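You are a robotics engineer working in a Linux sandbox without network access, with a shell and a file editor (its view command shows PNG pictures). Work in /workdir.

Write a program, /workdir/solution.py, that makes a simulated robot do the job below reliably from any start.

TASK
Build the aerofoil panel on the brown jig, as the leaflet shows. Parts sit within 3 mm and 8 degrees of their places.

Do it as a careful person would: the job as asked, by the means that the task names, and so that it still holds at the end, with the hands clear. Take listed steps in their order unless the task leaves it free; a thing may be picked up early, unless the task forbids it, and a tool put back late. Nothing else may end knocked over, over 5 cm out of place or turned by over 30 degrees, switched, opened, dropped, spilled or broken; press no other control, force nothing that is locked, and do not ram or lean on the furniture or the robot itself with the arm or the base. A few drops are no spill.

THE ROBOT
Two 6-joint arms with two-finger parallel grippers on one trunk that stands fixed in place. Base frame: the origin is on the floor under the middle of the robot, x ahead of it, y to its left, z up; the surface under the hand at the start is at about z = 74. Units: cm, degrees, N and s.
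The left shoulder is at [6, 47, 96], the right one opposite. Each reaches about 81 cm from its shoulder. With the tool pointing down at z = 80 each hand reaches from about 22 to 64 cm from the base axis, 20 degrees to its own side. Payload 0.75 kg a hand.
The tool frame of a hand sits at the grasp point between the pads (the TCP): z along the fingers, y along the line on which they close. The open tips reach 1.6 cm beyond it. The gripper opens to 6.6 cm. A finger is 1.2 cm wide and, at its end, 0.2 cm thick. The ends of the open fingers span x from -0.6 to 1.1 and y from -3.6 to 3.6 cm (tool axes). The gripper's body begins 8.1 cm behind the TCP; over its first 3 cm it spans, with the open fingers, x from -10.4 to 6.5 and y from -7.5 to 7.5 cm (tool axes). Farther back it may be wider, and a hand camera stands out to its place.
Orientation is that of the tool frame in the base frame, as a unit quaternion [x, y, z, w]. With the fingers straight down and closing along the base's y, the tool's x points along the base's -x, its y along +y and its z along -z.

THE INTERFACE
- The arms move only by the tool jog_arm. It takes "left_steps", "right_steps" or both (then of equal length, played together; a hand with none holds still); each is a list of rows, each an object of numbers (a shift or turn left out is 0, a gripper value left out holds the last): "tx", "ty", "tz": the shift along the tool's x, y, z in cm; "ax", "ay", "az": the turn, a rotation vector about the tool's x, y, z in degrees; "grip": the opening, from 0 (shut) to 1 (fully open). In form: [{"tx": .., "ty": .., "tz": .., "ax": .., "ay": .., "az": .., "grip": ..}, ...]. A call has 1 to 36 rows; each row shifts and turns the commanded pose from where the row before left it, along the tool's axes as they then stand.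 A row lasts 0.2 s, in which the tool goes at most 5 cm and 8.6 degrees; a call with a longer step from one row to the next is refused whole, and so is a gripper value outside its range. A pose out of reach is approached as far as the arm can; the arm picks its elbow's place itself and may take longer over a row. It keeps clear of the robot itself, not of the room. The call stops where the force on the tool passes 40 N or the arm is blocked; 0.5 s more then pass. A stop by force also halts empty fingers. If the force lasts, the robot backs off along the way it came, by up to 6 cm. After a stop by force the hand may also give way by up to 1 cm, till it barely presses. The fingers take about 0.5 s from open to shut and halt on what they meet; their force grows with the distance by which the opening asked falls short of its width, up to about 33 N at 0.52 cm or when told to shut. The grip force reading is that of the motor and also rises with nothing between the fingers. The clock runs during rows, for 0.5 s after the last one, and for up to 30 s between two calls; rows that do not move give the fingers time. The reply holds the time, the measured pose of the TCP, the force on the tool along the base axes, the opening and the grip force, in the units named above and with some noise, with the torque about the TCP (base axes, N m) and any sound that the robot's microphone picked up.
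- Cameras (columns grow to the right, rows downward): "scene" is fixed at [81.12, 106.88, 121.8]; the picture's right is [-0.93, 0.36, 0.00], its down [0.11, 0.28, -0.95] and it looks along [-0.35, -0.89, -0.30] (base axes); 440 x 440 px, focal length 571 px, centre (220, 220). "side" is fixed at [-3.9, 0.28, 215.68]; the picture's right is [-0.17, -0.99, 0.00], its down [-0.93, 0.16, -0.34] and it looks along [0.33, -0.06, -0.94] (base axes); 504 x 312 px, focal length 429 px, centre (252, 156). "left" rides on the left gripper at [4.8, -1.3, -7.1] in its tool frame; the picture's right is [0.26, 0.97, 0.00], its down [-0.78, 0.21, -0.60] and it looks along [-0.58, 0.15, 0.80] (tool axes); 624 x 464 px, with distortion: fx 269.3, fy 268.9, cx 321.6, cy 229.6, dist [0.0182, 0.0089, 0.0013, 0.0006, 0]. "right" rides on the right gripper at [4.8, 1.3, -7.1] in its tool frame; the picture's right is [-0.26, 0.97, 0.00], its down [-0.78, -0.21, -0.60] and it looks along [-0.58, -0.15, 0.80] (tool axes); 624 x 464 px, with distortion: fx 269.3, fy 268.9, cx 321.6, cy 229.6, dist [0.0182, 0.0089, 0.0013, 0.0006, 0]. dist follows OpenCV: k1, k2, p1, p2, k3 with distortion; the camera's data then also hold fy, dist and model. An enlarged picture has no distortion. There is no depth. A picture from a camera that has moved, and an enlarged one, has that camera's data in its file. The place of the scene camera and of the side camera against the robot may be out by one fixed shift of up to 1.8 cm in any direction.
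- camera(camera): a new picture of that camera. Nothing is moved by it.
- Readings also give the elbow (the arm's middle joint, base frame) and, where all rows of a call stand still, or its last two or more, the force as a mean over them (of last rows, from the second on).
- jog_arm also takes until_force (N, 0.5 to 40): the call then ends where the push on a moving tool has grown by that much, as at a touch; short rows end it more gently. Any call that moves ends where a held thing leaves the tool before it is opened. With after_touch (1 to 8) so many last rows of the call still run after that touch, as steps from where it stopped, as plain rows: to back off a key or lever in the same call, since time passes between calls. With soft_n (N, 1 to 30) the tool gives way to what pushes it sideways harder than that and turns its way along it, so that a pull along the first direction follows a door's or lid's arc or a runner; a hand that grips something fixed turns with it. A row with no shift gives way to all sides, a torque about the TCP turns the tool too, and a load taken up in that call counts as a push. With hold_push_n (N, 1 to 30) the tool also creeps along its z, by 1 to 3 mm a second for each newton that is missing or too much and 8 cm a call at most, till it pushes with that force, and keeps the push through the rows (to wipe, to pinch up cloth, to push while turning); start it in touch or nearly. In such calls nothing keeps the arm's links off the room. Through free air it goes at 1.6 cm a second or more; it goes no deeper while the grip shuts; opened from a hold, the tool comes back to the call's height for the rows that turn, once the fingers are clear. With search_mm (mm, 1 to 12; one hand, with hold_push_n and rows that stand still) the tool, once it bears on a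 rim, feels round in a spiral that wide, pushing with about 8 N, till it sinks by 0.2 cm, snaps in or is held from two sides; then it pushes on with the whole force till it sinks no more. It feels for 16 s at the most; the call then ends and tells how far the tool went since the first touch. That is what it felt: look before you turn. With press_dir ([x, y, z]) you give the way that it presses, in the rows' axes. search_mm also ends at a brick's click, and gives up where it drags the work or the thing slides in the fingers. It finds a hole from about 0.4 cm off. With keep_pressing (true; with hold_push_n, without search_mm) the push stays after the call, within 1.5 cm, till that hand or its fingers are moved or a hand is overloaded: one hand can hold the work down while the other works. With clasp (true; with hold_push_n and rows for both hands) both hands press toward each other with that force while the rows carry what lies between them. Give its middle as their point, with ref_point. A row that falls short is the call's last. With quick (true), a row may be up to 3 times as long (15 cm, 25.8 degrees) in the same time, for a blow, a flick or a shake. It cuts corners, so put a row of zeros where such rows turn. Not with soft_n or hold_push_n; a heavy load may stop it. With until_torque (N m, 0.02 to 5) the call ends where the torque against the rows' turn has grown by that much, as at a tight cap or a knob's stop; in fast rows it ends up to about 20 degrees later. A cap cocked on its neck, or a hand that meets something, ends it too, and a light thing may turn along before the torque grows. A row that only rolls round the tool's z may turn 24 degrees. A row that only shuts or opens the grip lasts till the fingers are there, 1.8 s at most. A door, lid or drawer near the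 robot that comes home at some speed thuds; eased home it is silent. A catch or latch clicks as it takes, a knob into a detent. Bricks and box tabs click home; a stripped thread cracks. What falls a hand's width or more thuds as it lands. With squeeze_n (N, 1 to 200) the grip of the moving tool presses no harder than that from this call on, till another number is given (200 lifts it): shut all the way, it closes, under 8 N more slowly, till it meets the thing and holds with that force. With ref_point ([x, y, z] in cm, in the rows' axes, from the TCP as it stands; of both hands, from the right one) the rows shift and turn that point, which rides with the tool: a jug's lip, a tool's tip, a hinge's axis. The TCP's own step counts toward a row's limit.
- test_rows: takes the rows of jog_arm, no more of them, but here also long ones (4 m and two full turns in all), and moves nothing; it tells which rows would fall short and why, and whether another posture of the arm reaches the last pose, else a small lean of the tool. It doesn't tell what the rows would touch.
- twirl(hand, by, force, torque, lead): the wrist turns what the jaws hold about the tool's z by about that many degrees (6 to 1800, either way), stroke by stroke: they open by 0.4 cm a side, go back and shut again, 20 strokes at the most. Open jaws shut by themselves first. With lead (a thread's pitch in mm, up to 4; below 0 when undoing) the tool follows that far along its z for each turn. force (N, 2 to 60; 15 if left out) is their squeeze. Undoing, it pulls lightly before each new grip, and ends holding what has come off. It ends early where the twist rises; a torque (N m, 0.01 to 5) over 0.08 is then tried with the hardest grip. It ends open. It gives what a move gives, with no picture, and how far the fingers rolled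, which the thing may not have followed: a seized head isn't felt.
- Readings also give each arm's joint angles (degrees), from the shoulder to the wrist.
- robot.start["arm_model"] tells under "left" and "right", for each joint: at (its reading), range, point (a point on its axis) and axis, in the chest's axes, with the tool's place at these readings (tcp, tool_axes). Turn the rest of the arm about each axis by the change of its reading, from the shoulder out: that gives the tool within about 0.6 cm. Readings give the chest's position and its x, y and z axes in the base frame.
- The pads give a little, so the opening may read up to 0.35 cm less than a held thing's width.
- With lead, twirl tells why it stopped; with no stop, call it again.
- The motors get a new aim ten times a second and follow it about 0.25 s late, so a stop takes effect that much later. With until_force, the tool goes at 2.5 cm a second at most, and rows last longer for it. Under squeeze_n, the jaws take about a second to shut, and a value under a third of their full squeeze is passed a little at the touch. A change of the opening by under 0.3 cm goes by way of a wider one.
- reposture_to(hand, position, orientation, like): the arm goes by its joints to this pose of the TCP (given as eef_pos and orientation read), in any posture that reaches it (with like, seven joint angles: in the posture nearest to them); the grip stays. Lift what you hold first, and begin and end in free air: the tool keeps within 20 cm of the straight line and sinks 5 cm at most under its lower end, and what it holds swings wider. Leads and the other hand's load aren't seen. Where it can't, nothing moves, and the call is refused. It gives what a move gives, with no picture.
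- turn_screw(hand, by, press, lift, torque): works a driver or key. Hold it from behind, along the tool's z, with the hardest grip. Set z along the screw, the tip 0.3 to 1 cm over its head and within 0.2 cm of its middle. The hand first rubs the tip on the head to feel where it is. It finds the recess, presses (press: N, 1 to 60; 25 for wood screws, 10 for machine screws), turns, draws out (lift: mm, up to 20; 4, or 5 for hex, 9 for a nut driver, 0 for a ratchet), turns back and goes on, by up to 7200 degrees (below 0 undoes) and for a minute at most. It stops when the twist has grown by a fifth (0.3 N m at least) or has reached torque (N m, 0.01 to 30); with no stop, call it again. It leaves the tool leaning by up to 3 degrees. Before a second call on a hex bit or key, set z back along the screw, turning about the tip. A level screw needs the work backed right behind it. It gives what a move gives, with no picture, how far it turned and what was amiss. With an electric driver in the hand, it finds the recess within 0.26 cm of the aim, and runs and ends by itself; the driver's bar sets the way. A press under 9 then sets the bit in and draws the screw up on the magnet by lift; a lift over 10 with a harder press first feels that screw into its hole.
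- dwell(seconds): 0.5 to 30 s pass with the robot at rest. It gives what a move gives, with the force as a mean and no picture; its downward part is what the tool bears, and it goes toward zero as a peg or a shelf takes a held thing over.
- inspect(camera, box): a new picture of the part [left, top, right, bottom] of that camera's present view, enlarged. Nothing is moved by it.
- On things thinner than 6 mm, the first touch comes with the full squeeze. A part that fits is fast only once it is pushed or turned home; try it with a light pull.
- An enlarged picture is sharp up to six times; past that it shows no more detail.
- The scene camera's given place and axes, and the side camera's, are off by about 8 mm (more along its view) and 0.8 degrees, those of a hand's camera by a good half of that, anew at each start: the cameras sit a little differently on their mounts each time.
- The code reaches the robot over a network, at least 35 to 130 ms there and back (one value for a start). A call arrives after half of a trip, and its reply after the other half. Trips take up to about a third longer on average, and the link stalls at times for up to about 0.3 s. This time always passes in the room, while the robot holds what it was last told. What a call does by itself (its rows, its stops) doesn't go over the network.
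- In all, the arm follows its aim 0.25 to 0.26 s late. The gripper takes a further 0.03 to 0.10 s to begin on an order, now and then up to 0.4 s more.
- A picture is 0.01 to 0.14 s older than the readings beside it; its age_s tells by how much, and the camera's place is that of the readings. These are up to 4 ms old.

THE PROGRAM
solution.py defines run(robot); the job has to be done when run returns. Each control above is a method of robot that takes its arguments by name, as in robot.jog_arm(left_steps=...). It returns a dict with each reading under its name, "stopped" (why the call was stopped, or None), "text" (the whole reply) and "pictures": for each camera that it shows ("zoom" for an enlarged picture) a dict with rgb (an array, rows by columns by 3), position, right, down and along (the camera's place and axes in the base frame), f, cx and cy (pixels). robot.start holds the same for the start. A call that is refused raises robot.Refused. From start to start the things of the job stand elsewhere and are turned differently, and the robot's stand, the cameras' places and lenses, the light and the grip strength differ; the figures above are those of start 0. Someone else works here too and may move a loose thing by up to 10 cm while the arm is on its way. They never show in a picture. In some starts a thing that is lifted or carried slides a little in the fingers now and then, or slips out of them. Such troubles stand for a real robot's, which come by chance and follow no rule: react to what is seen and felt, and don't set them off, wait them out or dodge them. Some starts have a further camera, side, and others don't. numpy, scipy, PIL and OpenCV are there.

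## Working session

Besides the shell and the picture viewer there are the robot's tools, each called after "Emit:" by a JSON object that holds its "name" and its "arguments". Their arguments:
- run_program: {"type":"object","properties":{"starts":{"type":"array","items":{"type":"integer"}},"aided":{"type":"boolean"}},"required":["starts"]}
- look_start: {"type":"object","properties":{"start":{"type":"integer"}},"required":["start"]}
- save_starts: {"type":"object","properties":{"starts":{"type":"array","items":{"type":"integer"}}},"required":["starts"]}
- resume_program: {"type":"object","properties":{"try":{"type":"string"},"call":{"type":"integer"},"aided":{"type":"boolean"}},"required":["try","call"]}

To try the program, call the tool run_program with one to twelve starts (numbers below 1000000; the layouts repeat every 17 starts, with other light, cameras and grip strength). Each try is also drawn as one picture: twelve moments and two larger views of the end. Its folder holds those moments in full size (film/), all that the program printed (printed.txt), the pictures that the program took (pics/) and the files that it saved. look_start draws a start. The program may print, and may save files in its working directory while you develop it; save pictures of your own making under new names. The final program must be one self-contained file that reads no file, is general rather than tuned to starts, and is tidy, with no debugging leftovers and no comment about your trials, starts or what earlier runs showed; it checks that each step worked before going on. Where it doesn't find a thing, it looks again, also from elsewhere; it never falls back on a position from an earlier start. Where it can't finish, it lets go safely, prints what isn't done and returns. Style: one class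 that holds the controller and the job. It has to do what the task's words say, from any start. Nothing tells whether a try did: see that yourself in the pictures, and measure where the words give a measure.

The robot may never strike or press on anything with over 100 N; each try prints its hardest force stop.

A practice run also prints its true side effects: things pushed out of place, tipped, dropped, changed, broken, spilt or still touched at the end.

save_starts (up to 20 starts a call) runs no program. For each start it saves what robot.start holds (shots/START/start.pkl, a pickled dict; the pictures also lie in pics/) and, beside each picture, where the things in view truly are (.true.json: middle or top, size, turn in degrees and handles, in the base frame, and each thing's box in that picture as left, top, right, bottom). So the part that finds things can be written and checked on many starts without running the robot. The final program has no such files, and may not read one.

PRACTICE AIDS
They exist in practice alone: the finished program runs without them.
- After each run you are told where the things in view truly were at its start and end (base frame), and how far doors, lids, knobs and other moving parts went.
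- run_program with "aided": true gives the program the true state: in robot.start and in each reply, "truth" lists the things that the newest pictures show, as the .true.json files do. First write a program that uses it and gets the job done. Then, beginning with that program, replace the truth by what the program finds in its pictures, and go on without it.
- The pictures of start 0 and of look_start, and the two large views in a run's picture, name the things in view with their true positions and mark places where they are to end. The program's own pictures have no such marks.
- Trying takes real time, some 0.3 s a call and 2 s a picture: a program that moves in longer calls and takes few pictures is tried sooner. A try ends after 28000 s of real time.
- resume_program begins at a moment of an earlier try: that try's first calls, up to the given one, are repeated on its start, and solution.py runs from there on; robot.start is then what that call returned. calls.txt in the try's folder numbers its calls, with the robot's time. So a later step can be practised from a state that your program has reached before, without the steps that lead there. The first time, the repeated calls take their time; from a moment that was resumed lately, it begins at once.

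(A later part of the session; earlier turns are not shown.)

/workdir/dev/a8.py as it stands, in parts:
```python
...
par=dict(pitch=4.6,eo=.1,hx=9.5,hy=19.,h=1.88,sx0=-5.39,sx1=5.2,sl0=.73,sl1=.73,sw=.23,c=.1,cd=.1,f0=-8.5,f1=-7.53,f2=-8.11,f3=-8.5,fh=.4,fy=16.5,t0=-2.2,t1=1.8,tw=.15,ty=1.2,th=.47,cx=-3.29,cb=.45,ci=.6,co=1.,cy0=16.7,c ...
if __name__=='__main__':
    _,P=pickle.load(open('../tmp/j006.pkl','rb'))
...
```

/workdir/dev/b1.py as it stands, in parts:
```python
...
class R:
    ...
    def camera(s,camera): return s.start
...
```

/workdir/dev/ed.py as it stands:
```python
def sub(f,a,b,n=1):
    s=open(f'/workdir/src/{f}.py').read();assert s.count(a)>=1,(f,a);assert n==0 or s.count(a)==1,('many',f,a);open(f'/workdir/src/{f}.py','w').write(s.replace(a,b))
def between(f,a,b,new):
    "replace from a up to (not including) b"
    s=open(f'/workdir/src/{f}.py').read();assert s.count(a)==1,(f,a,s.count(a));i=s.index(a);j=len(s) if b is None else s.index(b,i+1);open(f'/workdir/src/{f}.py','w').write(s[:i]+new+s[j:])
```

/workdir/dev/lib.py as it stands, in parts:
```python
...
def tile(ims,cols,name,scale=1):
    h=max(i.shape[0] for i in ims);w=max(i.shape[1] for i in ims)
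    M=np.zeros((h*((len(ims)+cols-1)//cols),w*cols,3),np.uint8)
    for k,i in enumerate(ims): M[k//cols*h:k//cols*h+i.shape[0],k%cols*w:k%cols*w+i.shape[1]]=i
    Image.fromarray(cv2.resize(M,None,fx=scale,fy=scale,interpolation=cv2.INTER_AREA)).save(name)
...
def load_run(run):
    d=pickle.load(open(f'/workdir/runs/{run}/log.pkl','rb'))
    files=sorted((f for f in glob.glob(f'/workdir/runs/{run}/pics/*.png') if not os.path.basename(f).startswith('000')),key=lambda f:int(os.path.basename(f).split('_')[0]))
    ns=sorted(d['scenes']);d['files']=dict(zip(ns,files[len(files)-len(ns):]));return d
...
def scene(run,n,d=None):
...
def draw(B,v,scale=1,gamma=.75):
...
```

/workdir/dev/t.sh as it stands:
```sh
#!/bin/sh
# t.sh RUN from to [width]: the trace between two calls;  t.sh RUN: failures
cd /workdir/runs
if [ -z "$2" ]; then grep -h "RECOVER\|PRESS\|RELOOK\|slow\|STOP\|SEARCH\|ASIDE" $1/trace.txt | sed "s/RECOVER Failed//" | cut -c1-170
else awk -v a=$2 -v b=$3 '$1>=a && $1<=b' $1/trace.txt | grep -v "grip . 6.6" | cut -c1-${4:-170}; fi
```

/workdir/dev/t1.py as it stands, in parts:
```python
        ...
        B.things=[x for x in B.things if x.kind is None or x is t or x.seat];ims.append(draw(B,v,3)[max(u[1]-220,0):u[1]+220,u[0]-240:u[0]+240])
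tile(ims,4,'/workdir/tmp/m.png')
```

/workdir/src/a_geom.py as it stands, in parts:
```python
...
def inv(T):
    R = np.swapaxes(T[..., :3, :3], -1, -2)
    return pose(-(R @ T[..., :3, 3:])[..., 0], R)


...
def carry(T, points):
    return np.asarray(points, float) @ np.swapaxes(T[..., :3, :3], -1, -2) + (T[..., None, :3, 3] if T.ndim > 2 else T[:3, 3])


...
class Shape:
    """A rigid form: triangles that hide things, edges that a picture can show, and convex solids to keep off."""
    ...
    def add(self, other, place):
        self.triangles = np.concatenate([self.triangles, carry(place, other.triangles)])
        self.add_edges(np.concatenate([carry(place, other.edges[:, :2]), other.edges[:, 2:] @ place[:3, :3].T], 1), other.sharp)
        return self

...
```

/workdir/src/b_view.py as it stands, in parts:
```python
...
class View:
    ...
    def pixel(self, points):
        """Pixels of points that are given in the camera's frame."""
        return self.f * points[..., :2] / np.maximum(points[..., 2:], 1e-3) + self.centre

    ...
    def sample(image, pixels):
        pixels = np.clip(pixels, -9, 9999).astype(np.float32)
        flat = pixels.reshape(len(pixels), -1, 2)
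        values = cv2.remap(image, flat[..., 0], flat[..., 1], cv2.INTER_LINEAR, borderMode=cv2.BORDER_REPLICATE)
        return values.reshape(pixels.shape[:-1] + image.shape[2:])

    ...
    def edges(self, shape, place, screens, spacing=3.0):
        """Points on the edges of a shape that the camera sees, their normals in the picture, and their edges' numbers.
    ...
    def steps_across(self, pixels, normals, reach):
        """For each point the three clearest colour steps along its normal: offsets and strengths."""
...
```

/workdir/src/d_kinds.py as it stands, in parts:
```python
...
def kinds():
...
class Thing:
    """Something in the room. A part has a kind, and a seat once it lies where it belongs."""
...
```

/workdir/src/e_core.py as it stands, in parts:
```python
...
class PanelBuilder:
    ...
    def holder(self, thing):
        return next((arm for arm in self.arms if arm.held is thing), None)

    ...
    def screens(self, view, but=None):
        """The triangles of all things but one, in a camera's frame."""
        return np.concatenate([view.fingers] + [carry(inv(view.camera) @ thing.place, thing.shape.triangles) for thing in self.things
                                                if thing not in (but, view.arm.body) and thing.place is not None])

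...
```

Emit:
{"name": "run_program", "arguments": {"starts": [5,6,7,8,9,10,11,12]}}

```text
start 5: the program ran to its end; ended at 1377 s after 939 calls; force stops 5, the hardest at 40 N; side effects: none; picture: runs/027_start5/film.png
truly, at the start (base frame, cm): plywood rib middle [48.0, 34.1, 76.3], turned -90.0 degrees; plywood rib middle [48.0, 31.5, 76.3], turned -90.0 degrees; end rib middle [48.0, 28.9, 76.3], turned -90.0 degrees; plywood rib middle [48.0, 26.3, 76.3], turned -90.0 degrees; plywood rib middle [48.0, 23.7, 76.3], turned -90.0 degrees; plywood rib middle [48.0, 21.1, 76.3], turned -90.0 degrees; end rib middle [48.0, 18.5, 76.3], turned -90.0 degrees; plywood rib middle [48.0, 15.9, 76.3], turned -90.0 degrees; spruce spar middle [28.4, -8.0, 75.6], turned -94.0 degrees; spruce spar middle [37.6, -7.7, 74.4], turned -89.0 degrees; carbon tube middle [32.2, -8.0, 75.6], turned -90.0 degrees; foam nose block middle [45.7, -55.2, 75.3], turned 90.0 degrees; foam nose block middle [68.0, -40.3, 75.3], turned -135.0 degrees; foam nose block middle [61.8, -52.9, 75.3], turned 105.0 degrees; foam nose block middle [57.2, -41.8, 75.3], turned 7.0 degrees; foam nose block middle [34.3, -57.7, 75.3], turned -83.0 degrees
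truly, at the end (base frame, cm): plywood rib middle [49.5, -14.9, 76.5], turned -90.0 degrees; plywood rib middle [49.5, -10.3, 76.5], turned -90.0 degrees; end rib middle [49.5, 8.2, 76.5], turned -90.0 degrees; plywood rib middle [49.5, 3.5, 76.5], turned -90.0 degrees; plywood rib middle [49.5, -1.1, 76.5], turned -90.0 degrees; plywood rib middle [49.5, -5.7, 76.5], turned -90.0 degrees; end rib middle [49.5, -24.2, 76.5], turned -90.0 degrees; plywood rib middle [49.5, -19.5, 76.5], turned -90.0 degrees; spruce spar middle [46.0, -7.9, 76.2], turned 90.0 degrees; spruce spar middle [46.1, -8.1, 78.0], turned -90.0 degrees; carbon tube middle [52.2, -8.0, 77.1], turned 90.0 degrees; foam nose block middle [43.1, -3.3, 77.1], turned -90.0 degrees; foam nose block middle [43.2, 1.3, 77.1], turned -90.0 degrees; foam nose block middle [43.3, -12.6, 77.1], turned -90.0 degrees; foam nose block middle [43.3, -21.8, 77.1], turned -90.0 degrees; foam nose block middle [43.2, 5.9, 77.1], turned -90.0 degrees
jig [49.3 -7.9]  s:58 15:143!!!!! P L P L P L L P L cpu 137 The panel is built.

start 6: the program ran to its end; ended at 1286 s after 861 calls; force stops 0; side effects: none; picture: runs/027_start6/film.png
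truly, at the start (base frame, cm): plywood rib middle [48.0, 34.1, 76.3], turned -90.0 degrees; plywood rib middle [48.0, 31.5, 76.3], turned -90.0 degrees; end rib middle [48.0, 28.9, 76.3], turned -90.0 degrees; plywood rib middle [48.0, 26.3, 76.3], turned -90.0 degrees; plywood rib middle [48.0, 23.7, 76.3], turned -90.0 degrees; plywood rib middle [48.0, 21.1, 76.3], turned -90.0 degrees; end rib middle [48.0, 18.5, 76.3], turned -90.0 degrees; plywood rib middle [48.0, 15.9, 76.3], turned -90.0 degrees; spruce spar middle [29.1, -8.0, 75.6], turned -90.0 degrees; spruce spar middle [37.9, -8.6, 74.4], turned -91.0 degrees; carbon tube middle [32.2, -8.0, 75.6], turned -90.0 degrees; foam nose block middle [33.8, -30.3, 75.3], turned 108.0 degrees; foam nose block middle [48.2, -34.0, 75.3], turned 1.0 degrees; foam nose block middle [40.7, -33.4, 75.3], turned 91.0 degrees; foam nose block middle [41.9, -40.3, 75.3], turned 7.0 degrees; foam nose block middle [58.6, -39.2, 75.3], turned 179.0 degrees
truly, at the end (base frame, cm): plywood rib middle [49.5, -14.9, 76.5], turned -90.0 degrees; plywood rib middle [49.5, -10.3, 76.5], turned -90.0 degrees; end rib middle [49.5, 8.2, 76.5], turned -90.0 degrees; plywood rib middle [49.5, 3.5, 76.5], turned -90.0 degrees; plywood rib middle [49.5, -1.1, 76.5], turned -90.0 degrees; plywood rib middle [49.5, -5.7, 76.5], turned -90.0 degrees; end rib middle [49.5, -24.2, 76.5], turned -90.0 degrees; plywood rib middle [49.5, -19.5, 76.5], turned -90.0 degrees; spruce spar middle [46.0, -8.0, 76.2], turned 90.0 degrees; spruce spar middle [46.1, -7.9, 78.0], turned -90.0 degrees; carbon tube middle [41.4, -36.2, 74.4], turned 135.0 degrees; foam nose block middle [43.3, -3.3, 77.1], turned -90.0 degrees; foam nose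 block middle [43.3, -17.2, 77.1], turned -90.0 degrees; foam nose block middle [43.2, 1.3, 77.1], turned -90.0 degrees; foam nose block middle [43.3, -12.6, 77.1], turned -90.0 degrees; foam nose block middle [43.1, -21.8, 77.1], turned -90.0 degrees
jig [49.3 -8.0]  s:62 18:147!!!!!!!!!!!!! cpu 126 Not done: carbon tube (part 19), pitot block (part 20)

start 7: the program ran to its end; ended at 516 s after 336 calls; force stops 0; side effects: wg rib3 is still touched; picture: runs/027_start7/film.png
truly, at the start (base frame, cm): plywood rib middle [53.0, 29.1, 76.3], turned -90.0 degrees; plywood rib middle [53.0, 26.5, 76.3], turned -90.0 degrees; end rib middle [53.0, 23.9, 76.3], turned -90.0 degrees; plywood rib middle [53.0, 21.3, 76.3], turned -90.0 degrees; plywood rib middle [53.0, 18.7, 76.3], turned -90.0 degrees; plywood rib middle [53.0, 16.1, 76.3], turned -90.0 degrees; end rib middle [53.0, 13.5, 76.3], turned -90.0 degrees; plywood rib middle [53.0, 10.9, 76.3], turned -90.0 degrees; spruce spar middle [34.1, -13.0, 75.6], turned -90.0 degrees; spruce spar middle [40.1, -13.0, 75.6], turned -90.0 degrees; carbon tube middle [37.2, -13.0, 75.6], turned -90.0 degrees; foam nose block middle [32.7, -40.3, 75.3], turned -73.0 degrees; foam nose block middle [43.1, -40.3, 75.3], turned -13.0 degrees; foam nose block middle [56.3, -39.5, 75.3], turned 68.0 degrees; foam nose block middle [45.5, -51.7, 75.3], turned 119.0 degrees; foam nose block middle [42.5, -61.4, 75.3], turned -57.0 degrees
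truly, at the end (base frame, cm): plywood rib middle [53.0, 29.1, 76.3], turned -90.0 degrees; plywood rib middle [53.0, 26.5, 76.3], turned -90.0 degrees; end rib middle [53.0, 23.9, 76.3], turned -90.0 degrees; plywood rib middle [53.0, 21.3, 76.3], turned -90.0 degrees; plywood rib middle [54.5, -19.9, 76.5], turned -90.0 degrees; plywood rib middle [29.1, -11.5, 97.1], turned -84.0 degrees; end rib middle [54.5, -29.2, 76.5], turned -90.0 degrees; plywood rib middle [54.5, -24.5, 76.5], turned -90.0 degrees; spruce spar middle [34.1, -13.0, 75.6], turned -90.0 degrees; spruce spar middle [51.0, -13.0, 76.2], turned -90.0 degrees; carbon tube middle [37.2, -13.0, 75.6], turned -90.0 degrees; foam nose block middle [32.7, -40.3, 75.3], turned -73.0 degrees; foam nose block middle [43.1, -40.3, 75.3], turned -13.0 degrees; foam nose block middle [56.3, -39.5, 75.3], turned 68.0 degrees; foam nose block middle [45.5, -51.7, 75.3], turned 119.0 degrees; foam nose block middle [42.5, -61.4, 75.3], turned -57.0 degrees
jig [53.7 -13.2]  s:58 0:105! 4:32!!!!!!!!!!!!! cpu 103 Not done: plywood rib (part 5), plywood rib (part 6), plywood rib (par

start 8: the program ran to its end; ended at 1858 s after 1197 calls; force stops 0; side effects: th scrap was pushed out of place; picture: runs/027_start8/film.png
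truly, at the start (base frame, cm): plywood rib middle [53.0, 29.1, 76.3], turned -90.0 degrees; plywood rib middle [53.0, 26.5, 76.3], turned -90.0 degrees; end rib middle [53.0, 23.9, 76.3], turned -90.0 degrees; plywood rib middle [53.0, 21.3, 76.3], turned -90.0 degrees; plywood rib middle [53.0, 18.7, 76.3], turned -90.0 degrees; plywood rib middle [53.0, 16.1, 76.3], turned -90.0 degrees; end rib middle [53.0, 13.5, 76.3], turned -90.0 degrees; plywood rib middle [53.0, 10.9, 76.3], turned -90.0 degrees; spruce spar middle [34.1, -13.0, 75.6], turned -90.0 degrees; spruce spar middle [40.1, -13.0, 75.6], turned -90.0 degrees; carbon tube middle [37.2, -13.0, 75.6], turned -90.0 degrees; foam nose block middle [34.1, -57.5, 75.3], turned 168.0 degrees; foam nose block middle [38.8, -36.0, 75.3], turned -19.0 degrees; foam nose block middle [74.7, -43.2, 75.3], turned 81.0 degrees; foam nose block middle [60.0, -49.8, 75.3], turned 81.0 degrees; foam nose block middle [70.9, -50.5, 75.3], turned -143.0 degrees
truly, at the end (base frame, cm): plywood rib middle [54.5, -10.7, 76.5], turned -90.0 degrees; plywood rib middle [54.5, -6.1, 76.5], turned -90.0 degrees; end rib middle [54.5, 3.2, 76.5], turned -90.0 degrees; plywood rib middle [54.5, -1.5, 76.5], turned -90.0 degrees; plywood rib middle [54.5, -15.3, 76.5], turned -90.0 degrees; plywood rib middle [54.5, -19.9, 76.5], turned -90.0 degrees; end rib middle [54.5, -29.2, 76.5], turned -90.0 degrees; plywood rib middle [54.5, -24.5, 76.5], turned -90.0 degrees; spruce spar middle [51.0, -13.0, 76.2], turned -90.0 degrees; spruce spar middle [51.0, -1.1, 78.0], turned 90.0 degrees; carbon tube middle [57.2, -12.9, 77.1], turned 90.0 degrees; foam nose block middle [48.3, -26.9, 77.1], turned -90.0 degrees;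 foam nose block middle [48.3, -22.3, 77.1], turned -90.0 degrees; foam nose block middle [48.2, 0.8, 77.1], turned -90.0 degrees; foam nose block middle [48.2, -17.7, 77.1], turned -90.0 degrees; foam nose block middle [48.3, -3.7, 77.1], turned -90.0 degrees
jig [54.5 -12.3]  s:60 P L 0:234!!!!!!!!!!! 5:46! P L 14:54! 17:123!!!!! P L L L L L P L L L L P L L L L P L L L L L L L L L L L L L L L 12:64!!!!! cpu 196 The panel is built.

start 9: the program ran to its end; ended at 1320 s after 863 calls; force stops 0; side effects: none; picture: runs/027_start9/film.png
truly, at the start (base frame, cm): plywood rib middle [48.0, 29.1, 76.3], turned -90.0 degrees; plywood rib middle [48.0, 26.5, 76.3], turned -90.0 degrees; end rib middle [48.0, 23.9, 76.3], turned -90.0 degrees; plywood rib middle [48.0, 21.3, 76.3], turned -90.0 degrees; plywood rib middle [48.0, 18.7, 76.3], turned -90.0 degrees; plywood rib middle [48.0, 16.1, 76.3], turned -90.0 degrees; end rib middle [48.0, 13.5, 76.3], turned -90.0 degrees; plywood rib middle [48.0, 10.9, 76.3], turned -90.0 degrees; spruce spar middle [29.1, -13.0, 75.6], turned -90.0 degrees; spruce spar middle [35.1, -13.0, 75.6], turned -90.0 degrees; carbon tube middle [32.2, -13.0, 75.6], turned -90.0 degrees; foam nose block middle [36.4, -49.6, 75.3], turned -125.0 degrees; foam nose block middle [60.8, -58.5, 75.3], turned -176.0 degrees; foam nose block middle [38.0, -56.5, 75.3], turned 81.0 degrees; foam nose block middle [48.7, -46.0, 75.3], turned -155.0 degrees; foam nose block middle [48.1, -54.4, 75.3], turned 103.0 degrees
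truly, at the end (base frame, cm): plywood rib middle [49.5, -15.3, 76.5], turned -90.0 degrees; plywood rib middle [49.5, -10.7, 76.5], turned -90.0 degrees; end rib middle [49.5, 3.2, 76.5], turned -90.0 degrees; plywood rib middle [49.5, -1.5, 76.5], turned -90.0 degrees; plywood rib middle [49.5, -6.1, 76.5], turned -90.0 degrees; plywood rib middle [49.5, -19.9, 76.5], turned -90.0 degrees; end rib middle [49.5, -29.2, 76.5], turned -90.0 degrees; plywood rib middle [49.5, -24.5, 76.5], turned -90.0 degrees; spruce spar middle [46.0, -13.0, 76.2], turned -90.0 degrees; spruce spar middle [46.0, -6.1, 78.0], turned 90.0 degrees; carbon tube middle [45.8, -42.2, 75.4], turned 43.0 degrees; foam nose block middle [43.2, -3.7, 77.1], turned -90.0 degrees; foam nose block middle [43.3, -26.9, 77.1], turned -90.0 degrees; foam nose block middle [43.3, 0.9, 77.1], turned -90.0 degrees; foam nose block middle [43.3, -8.3, 77.1], turned -90.0 degrees; foam nose block middle [43.2, -22.3, 77.1], turned -90.0 degrees
jig [49.3 -12.6]  s:72 P L 2:47!! 5:50! P L 12:37!! 18:100!!!!!!!!!!!!! cpu 148 Not done: carbon tube (part 19), pitot block (part 20)

start 10: the program ran to its end; ended at 1227 s after 822 calls; force stops 0; side effects: none; picture: runs/027_start10/film.png
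truly, at the start (base frame, cm): plywood rib middle [48.0, 34.1, 76.3], turned -90.0 degrees; plywood rib middle [48.0, 31.5, 76.3], turned -90.0 degrees; end rib middle [48.0, 28.9, 76.3], turned -90.0 degrees; plywood rib middle [48.0, 26.3, 76.3], turned -90.0 degrees; plywood rib middle [48.0, 23.7, 76.3], turned -90.0 degrees; plywood rib middle [48.0, 21.1, 76.3], turned -90.0 degrees; end rib middle [48.0, 18.5, 76.3], turned -90.0 degrees; plywood rib middle [48.0, 15.9, 76.3], turned -90.0 degrees; spruce spar middle [28.0, -8.1, 75.2], turned -96.0 degrees; spruce spar middle [35.1, -8.0, 75.6], turned -90.0 degrees; carbon tube middle [32.2, -8.0, 75.6], turned -90.0 degrees; foam nose block middle [38.4, -58.1, 75.3], turned -8.0 degrees; foam nose block middle [61.8, -47.4, 75.3], turned 93.0 degrees; foam nose block middle [46.5, -48.7, 75.3], turned -149.0 degrees; foam nose block middle [37.7, -38.2, 75.3], turned 34.0 degrees; foam nose block middle [48.2, -32.7, 75.3], turned 7.0 degrees
truly, at the end (base frame, cm): plywood rib middle [49.5, -19.5, 76.5], turned -90.0 degrees; plywood rib middle [49.5, -14.9, 76.5], turned -90.0 degrees; end rib middle [49.5, 8.2, 76.5], turned -90.0 degrees; plywood rib middle [49.5, -10.3, 76.5], turned -90.0 degrees; plywood rib middle [49.5, 3.5, 76.5], turned -90.0 degrees; plywood rib middle [49.5, -1.1, 76.5], turned -90.0 degrees; end rib middle [49.5, -24.2, 76.5], turned -90.0 degrees; plywood rib middle [49.5, -5.7, 76.5], turned -90.0 degrees; spruce spar middle [46.0, -7.9, 76.2], turned 90.0 degrees; spruce spar middle [46.0, -7.9, 78.0], turned 90.0 degrees; carbon tube middle [52.2, -8.0, 77.1], turned 90.0 degrees; foam nose block middle [43.2, 1.3, 77.1], turned -90.0 degrees; foam nose block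 middle [43.3, -3.3, 77.1], turned -90.0 degrees; foam nose block middle [43.2, -12.7, 77.1], turned -90.0 degrees; foam nose block middle [43.3, -17.3, 77.1], turned -90.0 degrees; foam nose block middle [43.2, -21.8, 77.1], turned -90.0 degrees
jig [48.8 -8.0]  s:58 2:47! P L P L P L cpu 133 The panel is built.

start 11: the program ran to its end; ended at 1196 s after 1039 calls; force stops 1, the hardest at 40 N; side effects: none; picture: runs/027_start11/film.png
truly, at the start (base frame, cm): plywood rib middle [48.0, 34.1, 76.3], turned -90.0 degrees; plywood rib middle [48.0, 31.5, 76.3], turned -90.0 degrees; end rib middle [48.0, 28.9, 76.3], turned -90.0 degrees; plywood rib middle [48.0, 26.3, 76.3], turned -90.0 degrees; plywood rib middle [48.0, 23.7, 76.3], turned -90.0 degrees; plywood rib middle [48.0, 21.1, 76.3], turned -90.0 degrees; end rib middle [48.0, 18.5, 76.3], turned -90.0 degrees; plywood rib middle [48.0, 15.9, 76.3], turned -90.0 degrees; spruce spar middle [25.5, -11.4, 74.4], turned -90.0 degrees; spruce spar middle [35.1, -8.0, 75.6], turned -90.0 degrees; carbon tube middle [32.2, -8.0, 75.6], turned -90.0 degrees; foam nose block middle [38.6, -53.1, 75.3], turned 3.0 degrees; foam nose block middle [69.1, -39.3, 75.3], turned 17.0 degrees; foam nose block middle [50.4, -52.1, 75.3], turned -120.0 degrees; foam nose block middle [44.1, -33.8, 75.3], turned 31.0 degrees; foam nose block middle [52.7, -35.0, 75.3], turned -104.0 degrees
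truly, at the end (base frame, cm): plywood rib middle [48.0, 34.1, 76.3], turned -90.0 degrees; plywood rib middle [48.0, 31.5, 76.3], turned -90.0 degrees; end rib middle [48.0, 28.9, 76.3], turned -90.0 degrees; plywood rib middle [48.0, 26.3, 76.3], turned -90.0 degrees; plywood rib middle [48.0, 23.7, 76.3], turned -90.0 degrees; plywood rib middle [48.0, 21.1, 76.3], turned -90.0 degrees; end rib middle [48.0, 18.5, 76.3], turned -90.0 degrees; plywood rib middle [48.1, 15.9, 76.3], turned -90.0 degrees; spruce spar middle [25.5, -11.4, 74.4], turned -90.0 degrees; spruce spar middle [26.7, 29.3, 74.4], turned 129.0 degrees; carbon tube middle [32.2, -8.0, 75.6], turned -90.0 degrees; foam nose block middle [38.6, -53.1, 75.3], turned 3.0 degrees; foam nose block middle [69.1, -39.3, 75.3], turned 17.0 degrees; foam nose block middle [50.4, -52.1, 75.3], turned -120.0 degrees; foam nose block middle [44.1, -33.8, 75.3], turned 31.0 degrees; foam nose block middle [52.7, -35.0, 75.3], turned -104.0 degrees
jig [49.4 -7.4]  s:58 P L P L P L 0:972!!!!!!!!!!!!! cpu 151 Not done: spruce spar (part 1), end rib (part 2), plywood rib (part 3)

start 12: the program ran to its end; ended at 1323 s after 872 calls; force stops 2, the hardest at 40 N; side effects: none; picture: runs/027_start12/film.png
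truly, at the start (base frame, cm): plywood rib middle [48.0, 34.1, 76.3], turned -90.0 degrees; plywood rib middle [48.0, 31.5, 76.3], turned -90.0 degrees; end rib middle [48.0, 28.9, 76.3], turned -90.0 degrees; plywood rib middle [48.0, 26.3, 76.3], turned -90.0 degrees; plywood rib middle [48.0, 23.7, 76.3], turned -90.0 degrees; plywood rib middle [48.0, 21.1, 76.3], turned -90.0 degrees; end rib middle [48.0, 18.5, 76.3], turned -90.0 degrees; plywood rib middle [48.0, 15.9, 76.3], turned -90.0 degrees; spruce spar middle [29.1, -8.0, 75.6], turned -90.0 degrees; spruce spar middle [36.6, -4.5, 75.2], turned -96.0 degrees; carbon tube middle [32.2, -8.0, 75.6], turned -90.0 degrees; foam nose block middle [48.4, -37.5, 75.3], turned 100.0 degrees; foam nose block middle [54.6, -47.7, 75.3], turned -70.0 degrees; foam nose block middle [43.0, -49.8, 75.3], turned -137.0 degrees; foam nose block middle [28.3, -41.5, 75.3], turned -1.0 degrees; foam nose block middle [59.1, -35.6, 75.3], turned 87.0 degrees
truly, at the end (base frame, cm): plywood rib middle [49.5, -19.5, 76.5], turned -90.0 degrees; plywood rib middle [49.5, -14.9, 76.5], turned -90.0 degrees; end rib middle [49.5, -24.2, 76.5], turned -90.0 degrees; plywood rib middle [49.5, -10.3, 76.5], turned -90.0 degrees; plywood rib middle [49.5, -1.1, 76.5], turned -90.0 degrees; plywood rib middle [49.5, -5.7, 76.5], turned -90.0 degrees; end rib middle [49.5, 8.2, 76.5], turned -90.0 degrees; plywood rib middle [49.5, 3.5, 76.5], turned -90.0 degrees; spruce spar middle [46.0, -8.0, 76.2], turned 90.0 degrees; spruce spar middle [46.0, -1.0, 78.0], turned 90.0 degrees; carbon tube middle [52.1, -8.0, 77.1], turned 90.0 degrees; foam nose block middle [43.1, -17.2, 77.1], turned -90.0 degrees; foam nose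 block middle [43.1, -21.8, 77.1], turned -90.0 degrees; foam nose block middle [43.2, -12.7, 77.1], turned -90.0 degrees; foam nose block middle [43.1, 1.3, 77.1], turned -90.0 degrees; foam nose block middle [43.2, 5.9, 77.1], turned -90.0 degrees
jig [49.3 -7.7]  s:58 15:70!! 17:87 P L L L cpu 131 The panel is built.
```

```bash
cd /workdir; for s in 5 6 7 8 9 10 11 12; do echo "== $s"; dev/t.sh 027_start$s | grep -v RELOOK | cut -c1-90 | awk '{n=$1; $1=""; if ($0==p) {c++} else {if (NR>1) print f, p, (c>1? "x" c:""); p=$0; f=n; c=1}} END {print f,p,(c>1? "x" c:"")}' | sed "s/[()']//g; s/the //g" | paste -sd';' ; done
```

```text
== 5
622  STOP [stops so far: 1, hardest at 40 N, stopped in row 5 right hand: f ;622  right arm did not finish a move: stopped in row 5 right hand: force on t ;623  STOP [stops so far: 1, hardest at 40 N, stopped in row 6 right hand: he ;627  a tray is not where it was ;627  SEARCH tray 1 ;664  STOP [stops so far: 2, hardest at 40 N, stopped in row 6 right hand: f ;664  right arm did not finish a move: stopped in row 6 right hand: force on t ;665  STOP [stops so far: 3, hardest at 40 N, stopped in row 6 right hand: fo ;669  a tray is not where it was ;669  SEARCH tray 1 ;700  STOP [stops so far: 4, hardest at 40 N, stopped in row 4 right hand: f ;700  right arm did not finish a move: stopped in row 4 right hand: force on t ;701  STOP [stops so far: 5, hardest at 40 N, stopped in row 6 right hand: fo ;871  PRESS pitot block ;893  PRESS plywood rib x2;924  PRESS pitot block 
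== 6
58  SEARCH carbon tube 1 ;737  fingers did not close on a part ;741  STOP [left hand out of reach, approached as far as arm can: row 6 row 6: ;741  left arm did not finish a move: out of reach ;744  STOP [left hand out of reach, approached as far as arm can: row 4 row 4: a ;749  second hand does not see part ;752  slow route 1.8 ;759  fingers did not close on a part ;764  second hand does not see part ;776  fingers did not close on a part x2;791  slow route 1.1 ;804  fingers did not close on a part x2;821  second hand does not see part ;835  fingers did not close on a part x2;849  slow route 2.3 ;849  right arm has no free way ;850  SET_ASIDE right 
== 7
132  spruce spar does not go in ;323  slow route 3.3 ;323  left arm has no free way ;324  slow route 3.1 ;324  left arm has no free way ;325  slow route 3.2 ;325  left arm has no free way ;326  slow route 3.2 ;326  left arm has no free way ;327  slow route 3.2 ;327  left arm has no free way ;328  slow route 3.2 ;328  left arm has no free way ;329  slow route 3.2 ;329  left arm has no free way ;330  slow route 3.3 ;330  left arm has no free way ;331  slow route 3.3 ;331  left arm has no free way ;332  slow route 3.1 ;332  left arm has no free way ;333  slow route 3.2 ;333  left arm has no free way ;334  slow route 3.1 ;334  left arm has no free way ;335  slow route 3.4 ;335  left arm has no free way ;336  SET_ASIDE right ;336  slow route 3.2 ;336  slow route 3.0 
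== 8
73  second hand does not see part x2;89  fingers did not close on a part x2;106  second hand does not see part x4;135  a held part does not show ;136  SET_ASIDE left ;145  SEARCH spruce spar 2 ;170  a held part does not show x2;178  SET_ASIDE left ;187  SEARCH spruce spar 2 ;276  PRESS spruce spar ;361  slow route 2.2 ;480  slow route 2.9 ;480  right arm has no free way ;756  PRESS foam block ;794  a foam block is not where it was ;887  SEARCH spruce spar 1 ;916  a spruce spar is not where it was ;916  SEARCH spruce spar 1 ;932  slow route 2.5 ;932  right arm has no free way ;937  second hand does not see part x3;1098  PRESS end rib ;1119  PRESS tray ;1138  PRESS foam block ;1150  foam block does not sit in its place ;1156  PRESS foam block ;1168  foam block does not sit in its place x4
== 9
58  SEARCH spruce spar 2 ;108  PRESS spruce spar ;195  slow route 3.2 ;195  left arm has no free way ;196  slow route 3.2 ;196  left arm has no free way ;197  slow route 1.8 ;276  slow route 1.6 ;332  slow route 3.3 ;332  left arm has no free way ;333  slow route 3.3 ;481  PRESS foam block ;556  fingers did not close on a part ;558  a foam block is not where it was ;772  slow route 2.8 ;776  second hand does not see part x11;846  fingers did not close on a part ;851  second hand does not see part ;852  SET_ASIDE right 
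== 10
148  slow route 3.2 ;148  right arm has no free way ;151  slow route 1.2 ;505  PRESS foam block ;785  PRESS pitot block ;807  PRESS plywood rib 
== 11
79  slow route 3.2 ;79  right arm has no free way ;148  STOP [stops so far: 1, hardest at 40 N, stopped in row 1 left hand: fo ;148  left arm did not finish a move: stopped in row 1 left hand: force on ;155  second hand does not see part ;274  spruce spar does not go in x2;393  PRESS spruce spar x3;441  spruce spar does not sit in its place ;532  spruce spar does not go in x5;1003  a held part does not show x2;1031  SET_ASIDE left 
== 12
616  STOP [stops so far: 1, hardest at 40 N, stopped in row 4 right hand: f ;616  right arm did not finish a move: stopped in row 4 right hand: force on t ;617  STOP [stops so far: 2, hardest at 40 N, stopped in row 4 right hand: fo ;627  fingers did not close on a part ;718  slow route 1.6 ;854  PRESS pitot block 
```

```bash
cd /workdir; grep "note \(spr\|carb\)" runs/027_start*/trace.txt | cut -c10-110 | sed 's/trace.txt//'; dev/t.sh 027_start12 690 785 125 | grep -v "steady\|grip"
```

```text
start10/:  58  note spruce spar 1.89 [-21.29 .08 -.74][-.2 .6 -6.2] True
start10/:  58  note spruce spar 1.81 [-14.10 -.06 -.16][-.3 -23.8 -.1] True
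start10/:  58  note carbon tube 1.74 [-17.15 .01 -.24][-.4 .0 -.1] True
start11/:  58  note spruce spar 1.95 [-23.85 -3.29 -1.61][-.6 1.3 -.4] True
start11/:  58  note spruce spar 1.74 [-13.53 7.56 -1.34][.4 -23.4 -.0] True
start11/:  58  note carbon tube 1.73 [-17.11 .10 -.30][-.4 .0 -.2] True
start12/:  58  note spruce spar 1.86 [-12.40 7.55 -.60][1.1 -23.7 -4.1] True
start12/:  58  note spruce spar 1.82 [-20.19 -.11 -.21][.8 -.7 .2] True
start12/:  58  note carbon tube 1.73 [-17.08 -.04 -.31][.0 .0 .0] True
start5/:  58  note spruce spar 1.94 [-11.77 .18 -1.47][-.5 -1.6 .6] True
start5/:  58  note spruce spar 1.83 [-21.01 -.11 -.19][.3 3.4 -3.9] True
start5/:  58  note carbon tube 1.71 [-17.16 -.09 -.29][-.4 .0 -.1] True
start6/:  58  note spruce spar 1.94 [-11.43 -.61 -1.35][-.2 -1.8 -1.1] True
start6/:  58  note spruce spar 1.82 [-20.24 -.04 -.18][-.3 2.3 -.0] True
start6/:  62  note carbon tube 1.60 [-17.03 7.42 -.74][-.7 .0 -.3] True
start7/:  58  note spruce spar 1.81 [-14.06 .05 -.19][.2 -26.1 -.0] True
start7/:  58  note spruce spar 1.77 [-19.92 7.56 -1.43][.4 -1.0 .1] True
start7/:  58  note carbon tube 1.75 [-17.14 -.02 -.26][.4 -.0 .1] True
start8/:  60  note spruce spar 1.77 [-19.96 7.56 -1.21][1.4 -.7 .4] True
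start8/:  60  note spruce spar 1.72 [-13.78 7.60 -.71][2.0 -26.4 .4] True
start8/:  60  note carbon tube 1.69 [-17.12 -.04 -.21][-.2 .0 -.1] True
start8/: 147  note spruce spar 1.52 [7.07 30.03 -.83][.5 3.8 90.2] True
start8/: 193  note spruce spar 1.55 [6.95 30.05 -.38][3.2 1.0 90.1] True
start8/: 195  note spruce spar 1.65 [6.80 30.08 -.54][-3.0 -.2 -89.9] True
start8/: 914  note spruce spar 1.64 [-15.29 30.17 -1.45][-.9 -1.6 -12.7] True
start8/: 922  note spruce spar 1.69 [-15.71 29.10 -1.01][-.8 4.7 -12.9] True
start9/:  58  note spruce spar 1.83 [-20.13 -.03 -.25][.1 .6 .0] True
start9/:  58  note carbon tube 1.70 [-16.70 6.66 -1.19][.6 .0 .2] True
start9/:  72  note spruce spar 1.62 [-14.03 6.92 -.70][-1.2 -1.8 -.4] True
 696   track r ok [.84 .69] [.00 .01 .11][.2 2.1 -.4] @ [-12.39 7.37 4.14][-36.6 3.3 172.0]
 696  INSERT right 
 701   track l ok [.94 .67] [-.48 .01 .15][-.2 4.5 .0] @ [-3.36 -.39 4.27][2.7 -.4 -.6]
 701  INSERT right 
 706   track l ok [.72 .59] [-.61 .03 .01][.1 -.3 .1] @ [-3.81 1.64 4.49][.9 1.5 -178.5]
 706  INSERT right 
 711   track l ok [.73 .63] [-.98 .00 .11][.4 -.3 -.0] @ [-3.66 1.36 4.19][-.2 .5 -179.6]
 711  INSERT right 
 716   track l ok [.70 .57] [-.63 -.01 .16][.2 .1 -.0] @ [-3.17 .63 4.10][-.2 -.2 -179.7]
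 716  HAND_OVER right tip[.0 9.2 .1] z[-.0 -.7 -.7] cam[-.0 .7 -.7]
 718   track r ok [.90 .79] [.00 -.01 .01][.3 .0 -.1] @ [-14.32 -3.77 22.29][5.3 7.6 67.0]
 718   slow route 1.6
 720   track l ok [.83 .72] [.27 .14 .16][.0 2.2 -.4] @ [-14.54 -3.57 21.63][7.0 9.1 67.2]
 729   track l ok [.80 .66] [-.27 .03 -.26][-.1 -1.9 .6] @ [-14.45 -4.09 23.01][3.5 6.0 66.5]
 729  HAND_OVER left tip[.0 .0 -.3] z[.0 .0 -1.0] cam[-.0 1.0 .0]
 731   track l ok [.95 .81] [-.26 .03 -.26][-.5 -1.7 .6] @ [-18.62 9.45 26.78][30.8 -40.0 77.8]
 733   track r ok [.56 .51] [-.02 -.22 .04][-.0 -.1 .4] @ [-18.61 9.25 26.57][30.8 -39.9 77.4]
 742   track r ok [.99 .84] [.00 -.03 -.17][-.8 -.1 -.1] @ [-18.70 9.43 26.94][31.1 -40.9 77.7]
 742  INSERT right 
 747   track l ok [.94 .74] [.14 .01 -.37][-.6 .1 -.1] @ [-3.28 .33 4.57][.5 -.2 .2]
 750   track l ok [.95 .76] [-.11 .00 -.34][-.5 .2 -.0] @ [-3.27 -.28 4.01][.2 -.0 -.0]
 765   lower [.05 .12 1.08 s0.0] [.02 -.06 .63 s-0.0] [.00 .06 .23 s-0.1] [.01 -.01 .14 s0.2] [.08 .13 .14 s0.5] [.10 .07 .14
 767   track l ok [.94 .78] [-.03 -.01 -.27][-.4 .2 -.2] @ [-3.25 .20 2.15][.4 -.1 .1]
 767   misfit [.21 .06]
 772   track l ok [.83 .60] [-.04 .13 -.02][.1 1.2 -.1] @ [-3.33 .13 2.18][.1 1.2 -.1]
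 772   misfit [.14 .02]
 772  === 18 carbon tube 0.0
 772  PICK right tip[.0 4.6 -.4] z[.0 .0 -1.0] cam[-.0 -1.0 -.0]
 775   track r ok [.95 .94] [-.01 .03 -.03][-.2 -.0 .1] @ [-17.09 -.02 -.34][-.1 -.0 .1]
 775   again 1.73 [-.01 .03 -.03 -.15 -.01 .06]
 782   track r ok [1.00 .93] [.00 -.01 .01][-.0 .8 .1] @ [-17.14 .02 4.70][-.8 -.1 -.2]
 782  INSERT right 
```

```bash
cd /workdir/dev; python - <<'P'
from lib import *
ims=[]
for run in ('027_start8','027_start9'):
    d=load_run(run);ns=sorted(d['scenes']);k=[i for i,n in enumerate(ns) if n<=60][-1]
    B,v=scene(run,ns[k+1],d);things=[(t.kind.name,t.place) for t in B.things if t.kind and t.kind.long]
    cand=[n for n in ns[:k+1] if n>36]
    pick=[cand[1], [n for n in cand if d['scenes'][n]['arm']=='right'][5]]
    for n in pick:
        B,v=scene(run,n,d)
        for nm,T in things: B.things.append(Thing(B.kinds[nm].shape,T,B.kinds[nm]))
        im=draw(B,v,1.25);cv2.putText(im,str(n),(4,16),0,.6,(255,255,0),2);ims.append(im)
tile(ims,2,'/workdir/tmp/m.png')
P
```

```text
(no output)
```

View /workdir/tmp/m.png

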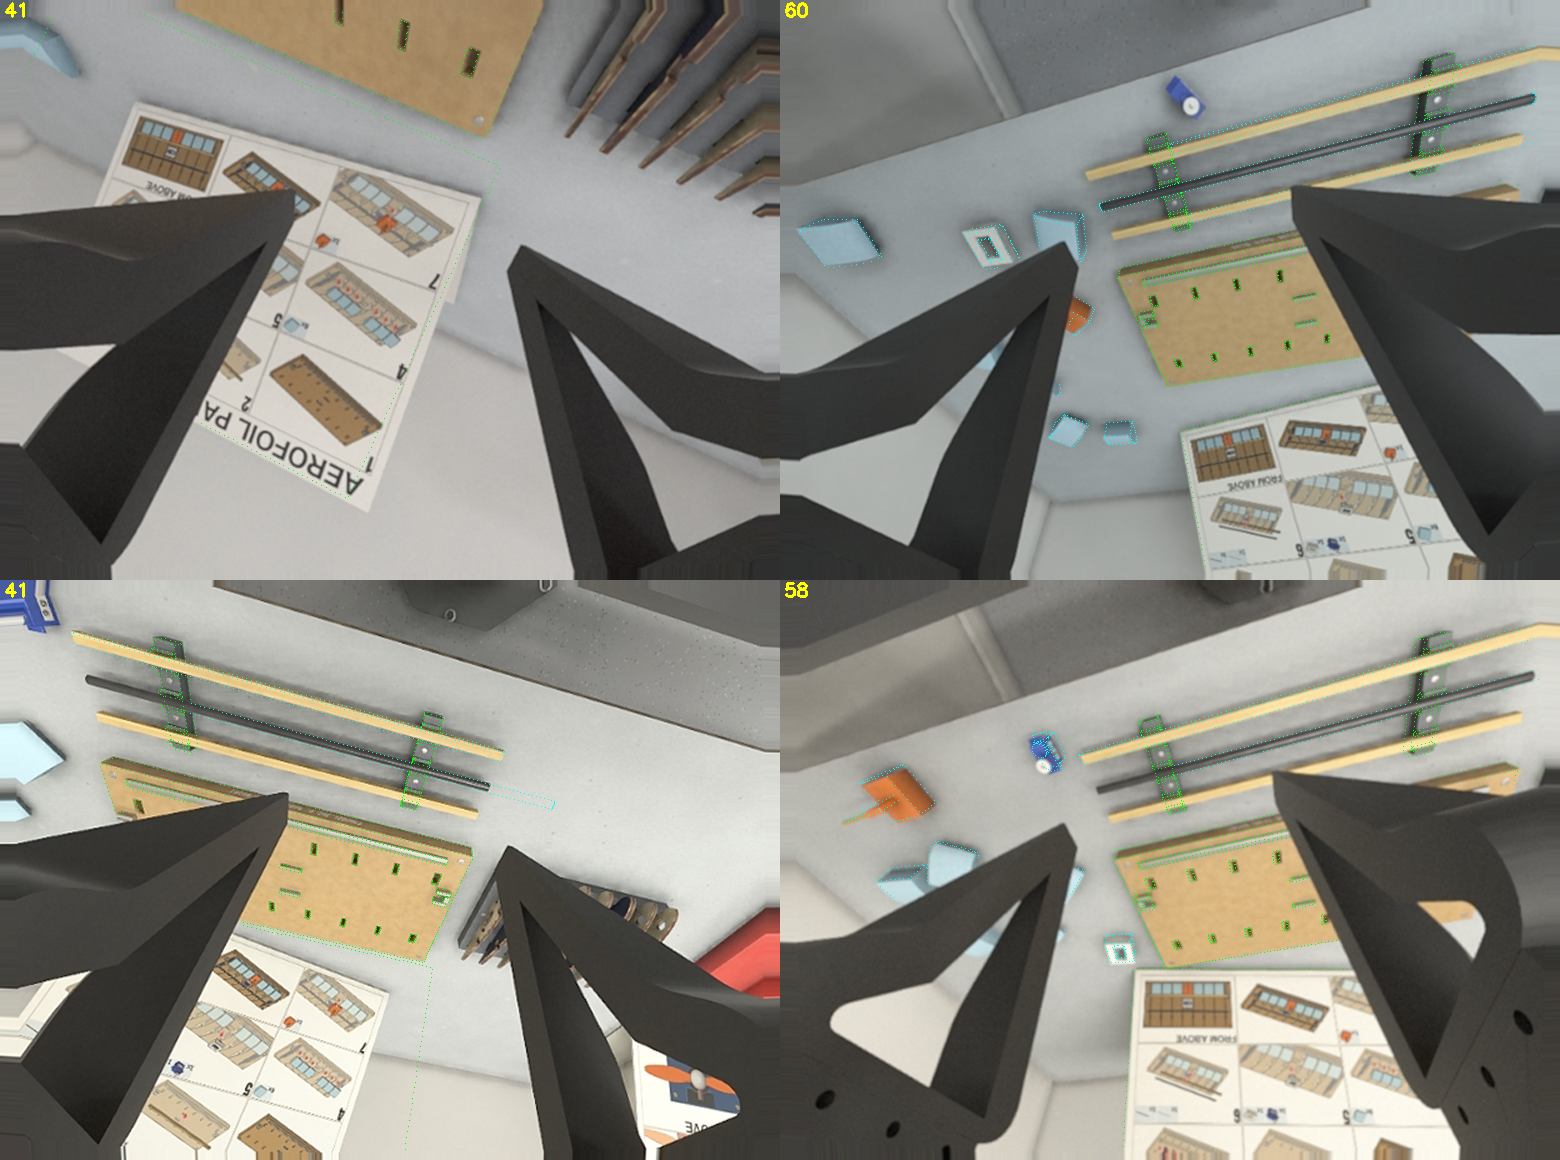

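```bash
cd /workdir/dev; cat > b8.py <<'P'
from lib import *
import matplotlib; matplotlib.use('Agg')
P
python -c "import matplotlib" ; cat > b8.py <<'P'
from lib import *
def profile(B,view,t):
    T=inv(view.camera)@t.place
    stretched=Shape().add(t.shape,np.diag([1,2.0,1,1]))
    pts,nor,idx=view.edges(stretched,T,B.screens(view,t))
    off,st=view.steps_across(view.pixel(carry(T,pts)),nor,2)
    found=((abs(off)<1.3)&(st>0.06)).any(1)
    bins=np.round(pts[:,1]/.4).astype(int)+88
    n=np.bincount(bins,minlength=177)
    return np.bincount(bins,found,177)/np.maximum(n,1),n>0
if __name__=='__main__':
  rows=[]
  for run,ns in eval(sys.argv[1]):
    run='027_start%d'%run;d=load_run(run)
    for n in ns:
        n=min(d['scenes'],key=lambda k:abs(k-n-.1));B,v=scene(run,n,d)
        bars=[t for t in B.things if t.kind and t.kind.long]
        t=next((t for t in bars if B.holder(t)),None) or min(bars,key=lambda t:np.linalg.norm(carry(t.place,t.shape.cloud)-v.camera[:3,3],axis=1).min())
        p,k=profile(B,v,t)
        im=np.zeros((22,177*6+200,3),np.uint8);strip=np.where(k[:,None],np.c_[1-p,p,0*p]*255,70).astype(np.uint8)
        im[2:20,200:]=np.repeat(strip,6,0)[None];im[:,[200+6*44+3,200+6*132+3]]=255
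        cv2.putText(im,f'{run[9:]} {n} {v.arm.name[0]} {t.kind.name[:6]} {"held" if B.holder(t) else ""}',(2,16),0,.5,(255,255,255),1);rows.append(im)
  tile(rows,1,'/workdir/tmp/m.png')
P
python b8.py "[(12,[687,696,700,701,705,706,718,720,733,746,747,749,750,766,767,771,772,775,782,786,787,790,791,806,807,812,813]),(10,[61,68,73,74,77,78,90,91,95,96,700,710,715,716,730,731,745,746,760,761])]"
```

```text
Traceback (most recent call last):
  File "<string>", line 1, in <module>
    import matplotlib
ModuleNotFoundError: No module named 'matplotlib'
Traceback (most recent call last):
  File "/workdir/dev/b8.py", line 19, in <module>
    p,k=profile(B,v,t)
        ~~~~~~~^^^^^^^
  File "/workdir/dev/b8.py", line 6, in profile
    off,st=view.steps_across(view.pixel(carry(T,pts)),nor,2)
           ~~~~~~~~~~~~~~~~~^^^^^^^^^^^^^^^^^^^^^^^^^^^^^^^^
  File "<string>", line 388, in steps_across
  File "<string>", line 388, in <genexpr>
  File "<string>", line 344, in sample
ValueError: cannot reshape array of size 0 into shape (0,newaxis,2)
```

View /workdir/tmp/m.png

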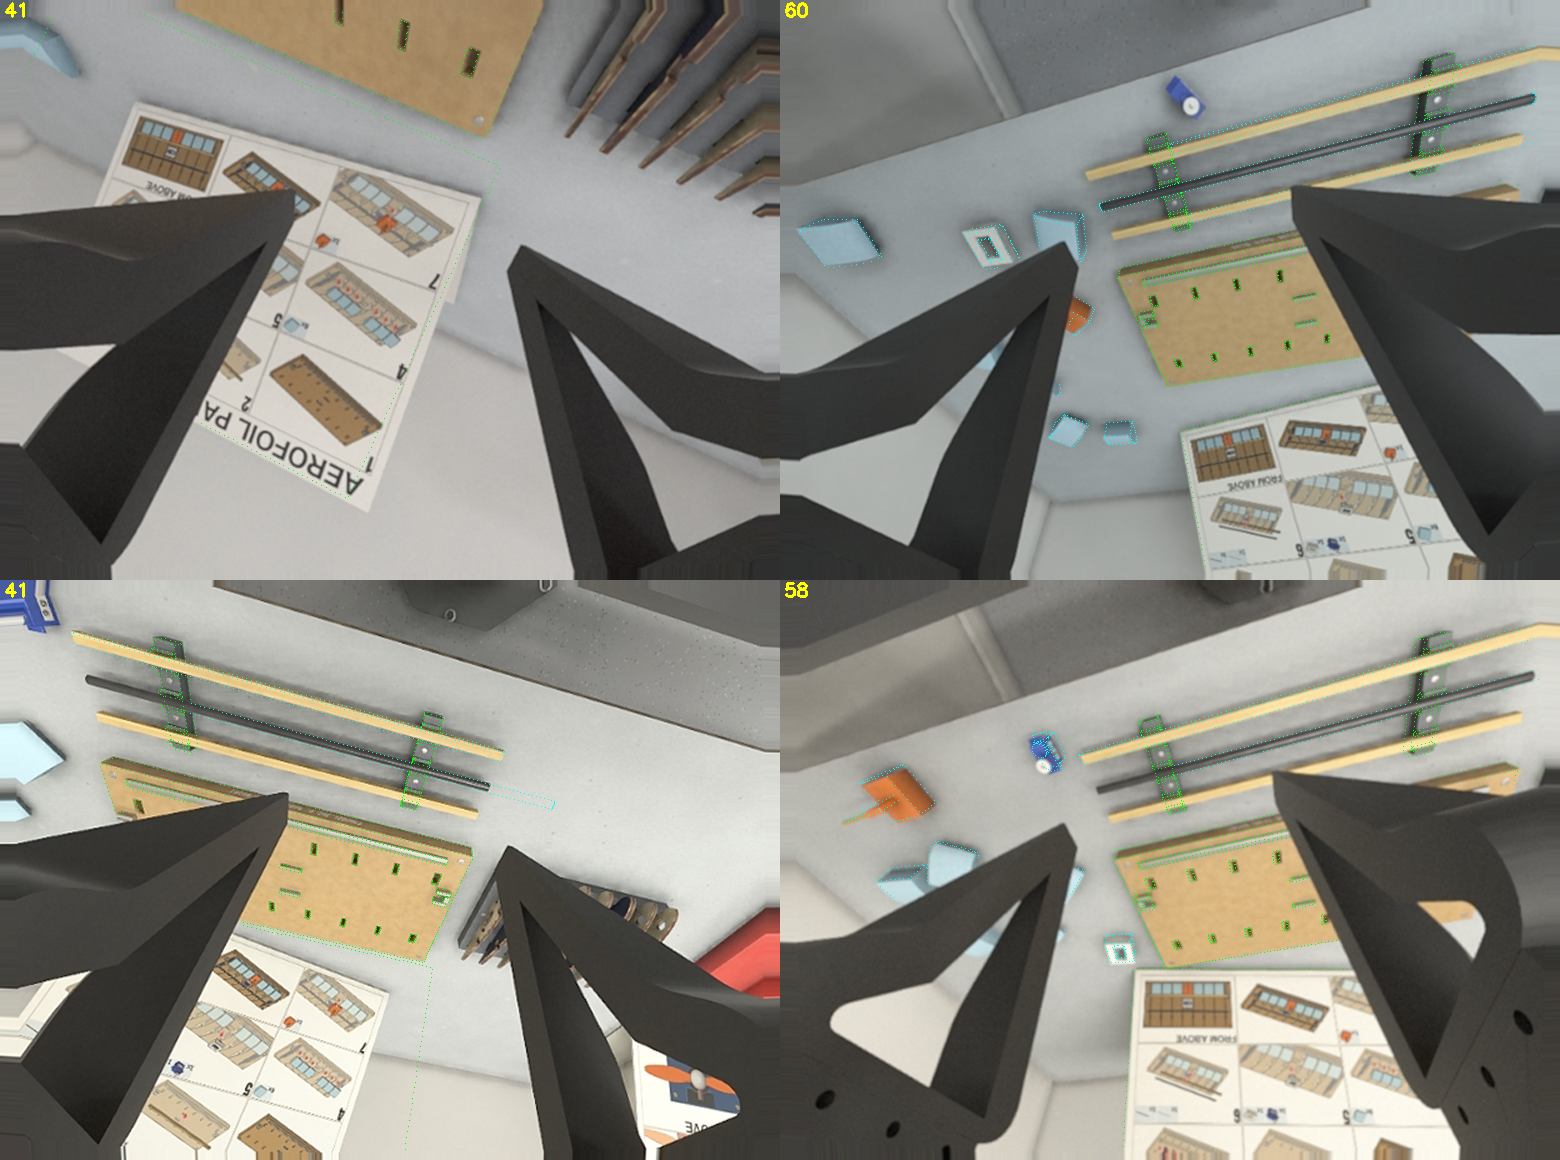

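```bash
cd /workdir/dev; python - <<'P'
from ed import *
sub('b_view','''        pixels = np.clip(pixels, -9, 9999).astype(np.float32)
''','''        if not pixels.size:
            return np.zeros(pixels.shape[:-1] + image.shape[2:], image.dtype)
        pixels = np.clip(pixels, -9, 9999).astype(np.float32)
''')
P
sed -i 's/^    off,st=view/    if not len(pts): return np.zeros(177),np.zeros(177,bool)\n    off,st=view/' b8.py
python b8.py "[(12,[687,696,700,701,705,706,718,720,733,746,747,749,750,766,767,771,772,775,782,786,787,790,791,806,807,812,813]),(10,[61,68,73,74,77,78,90,91,95,96,700,710,715,716,730,731,745,746,760,761])]" && echo ok
```

```text
ok
```

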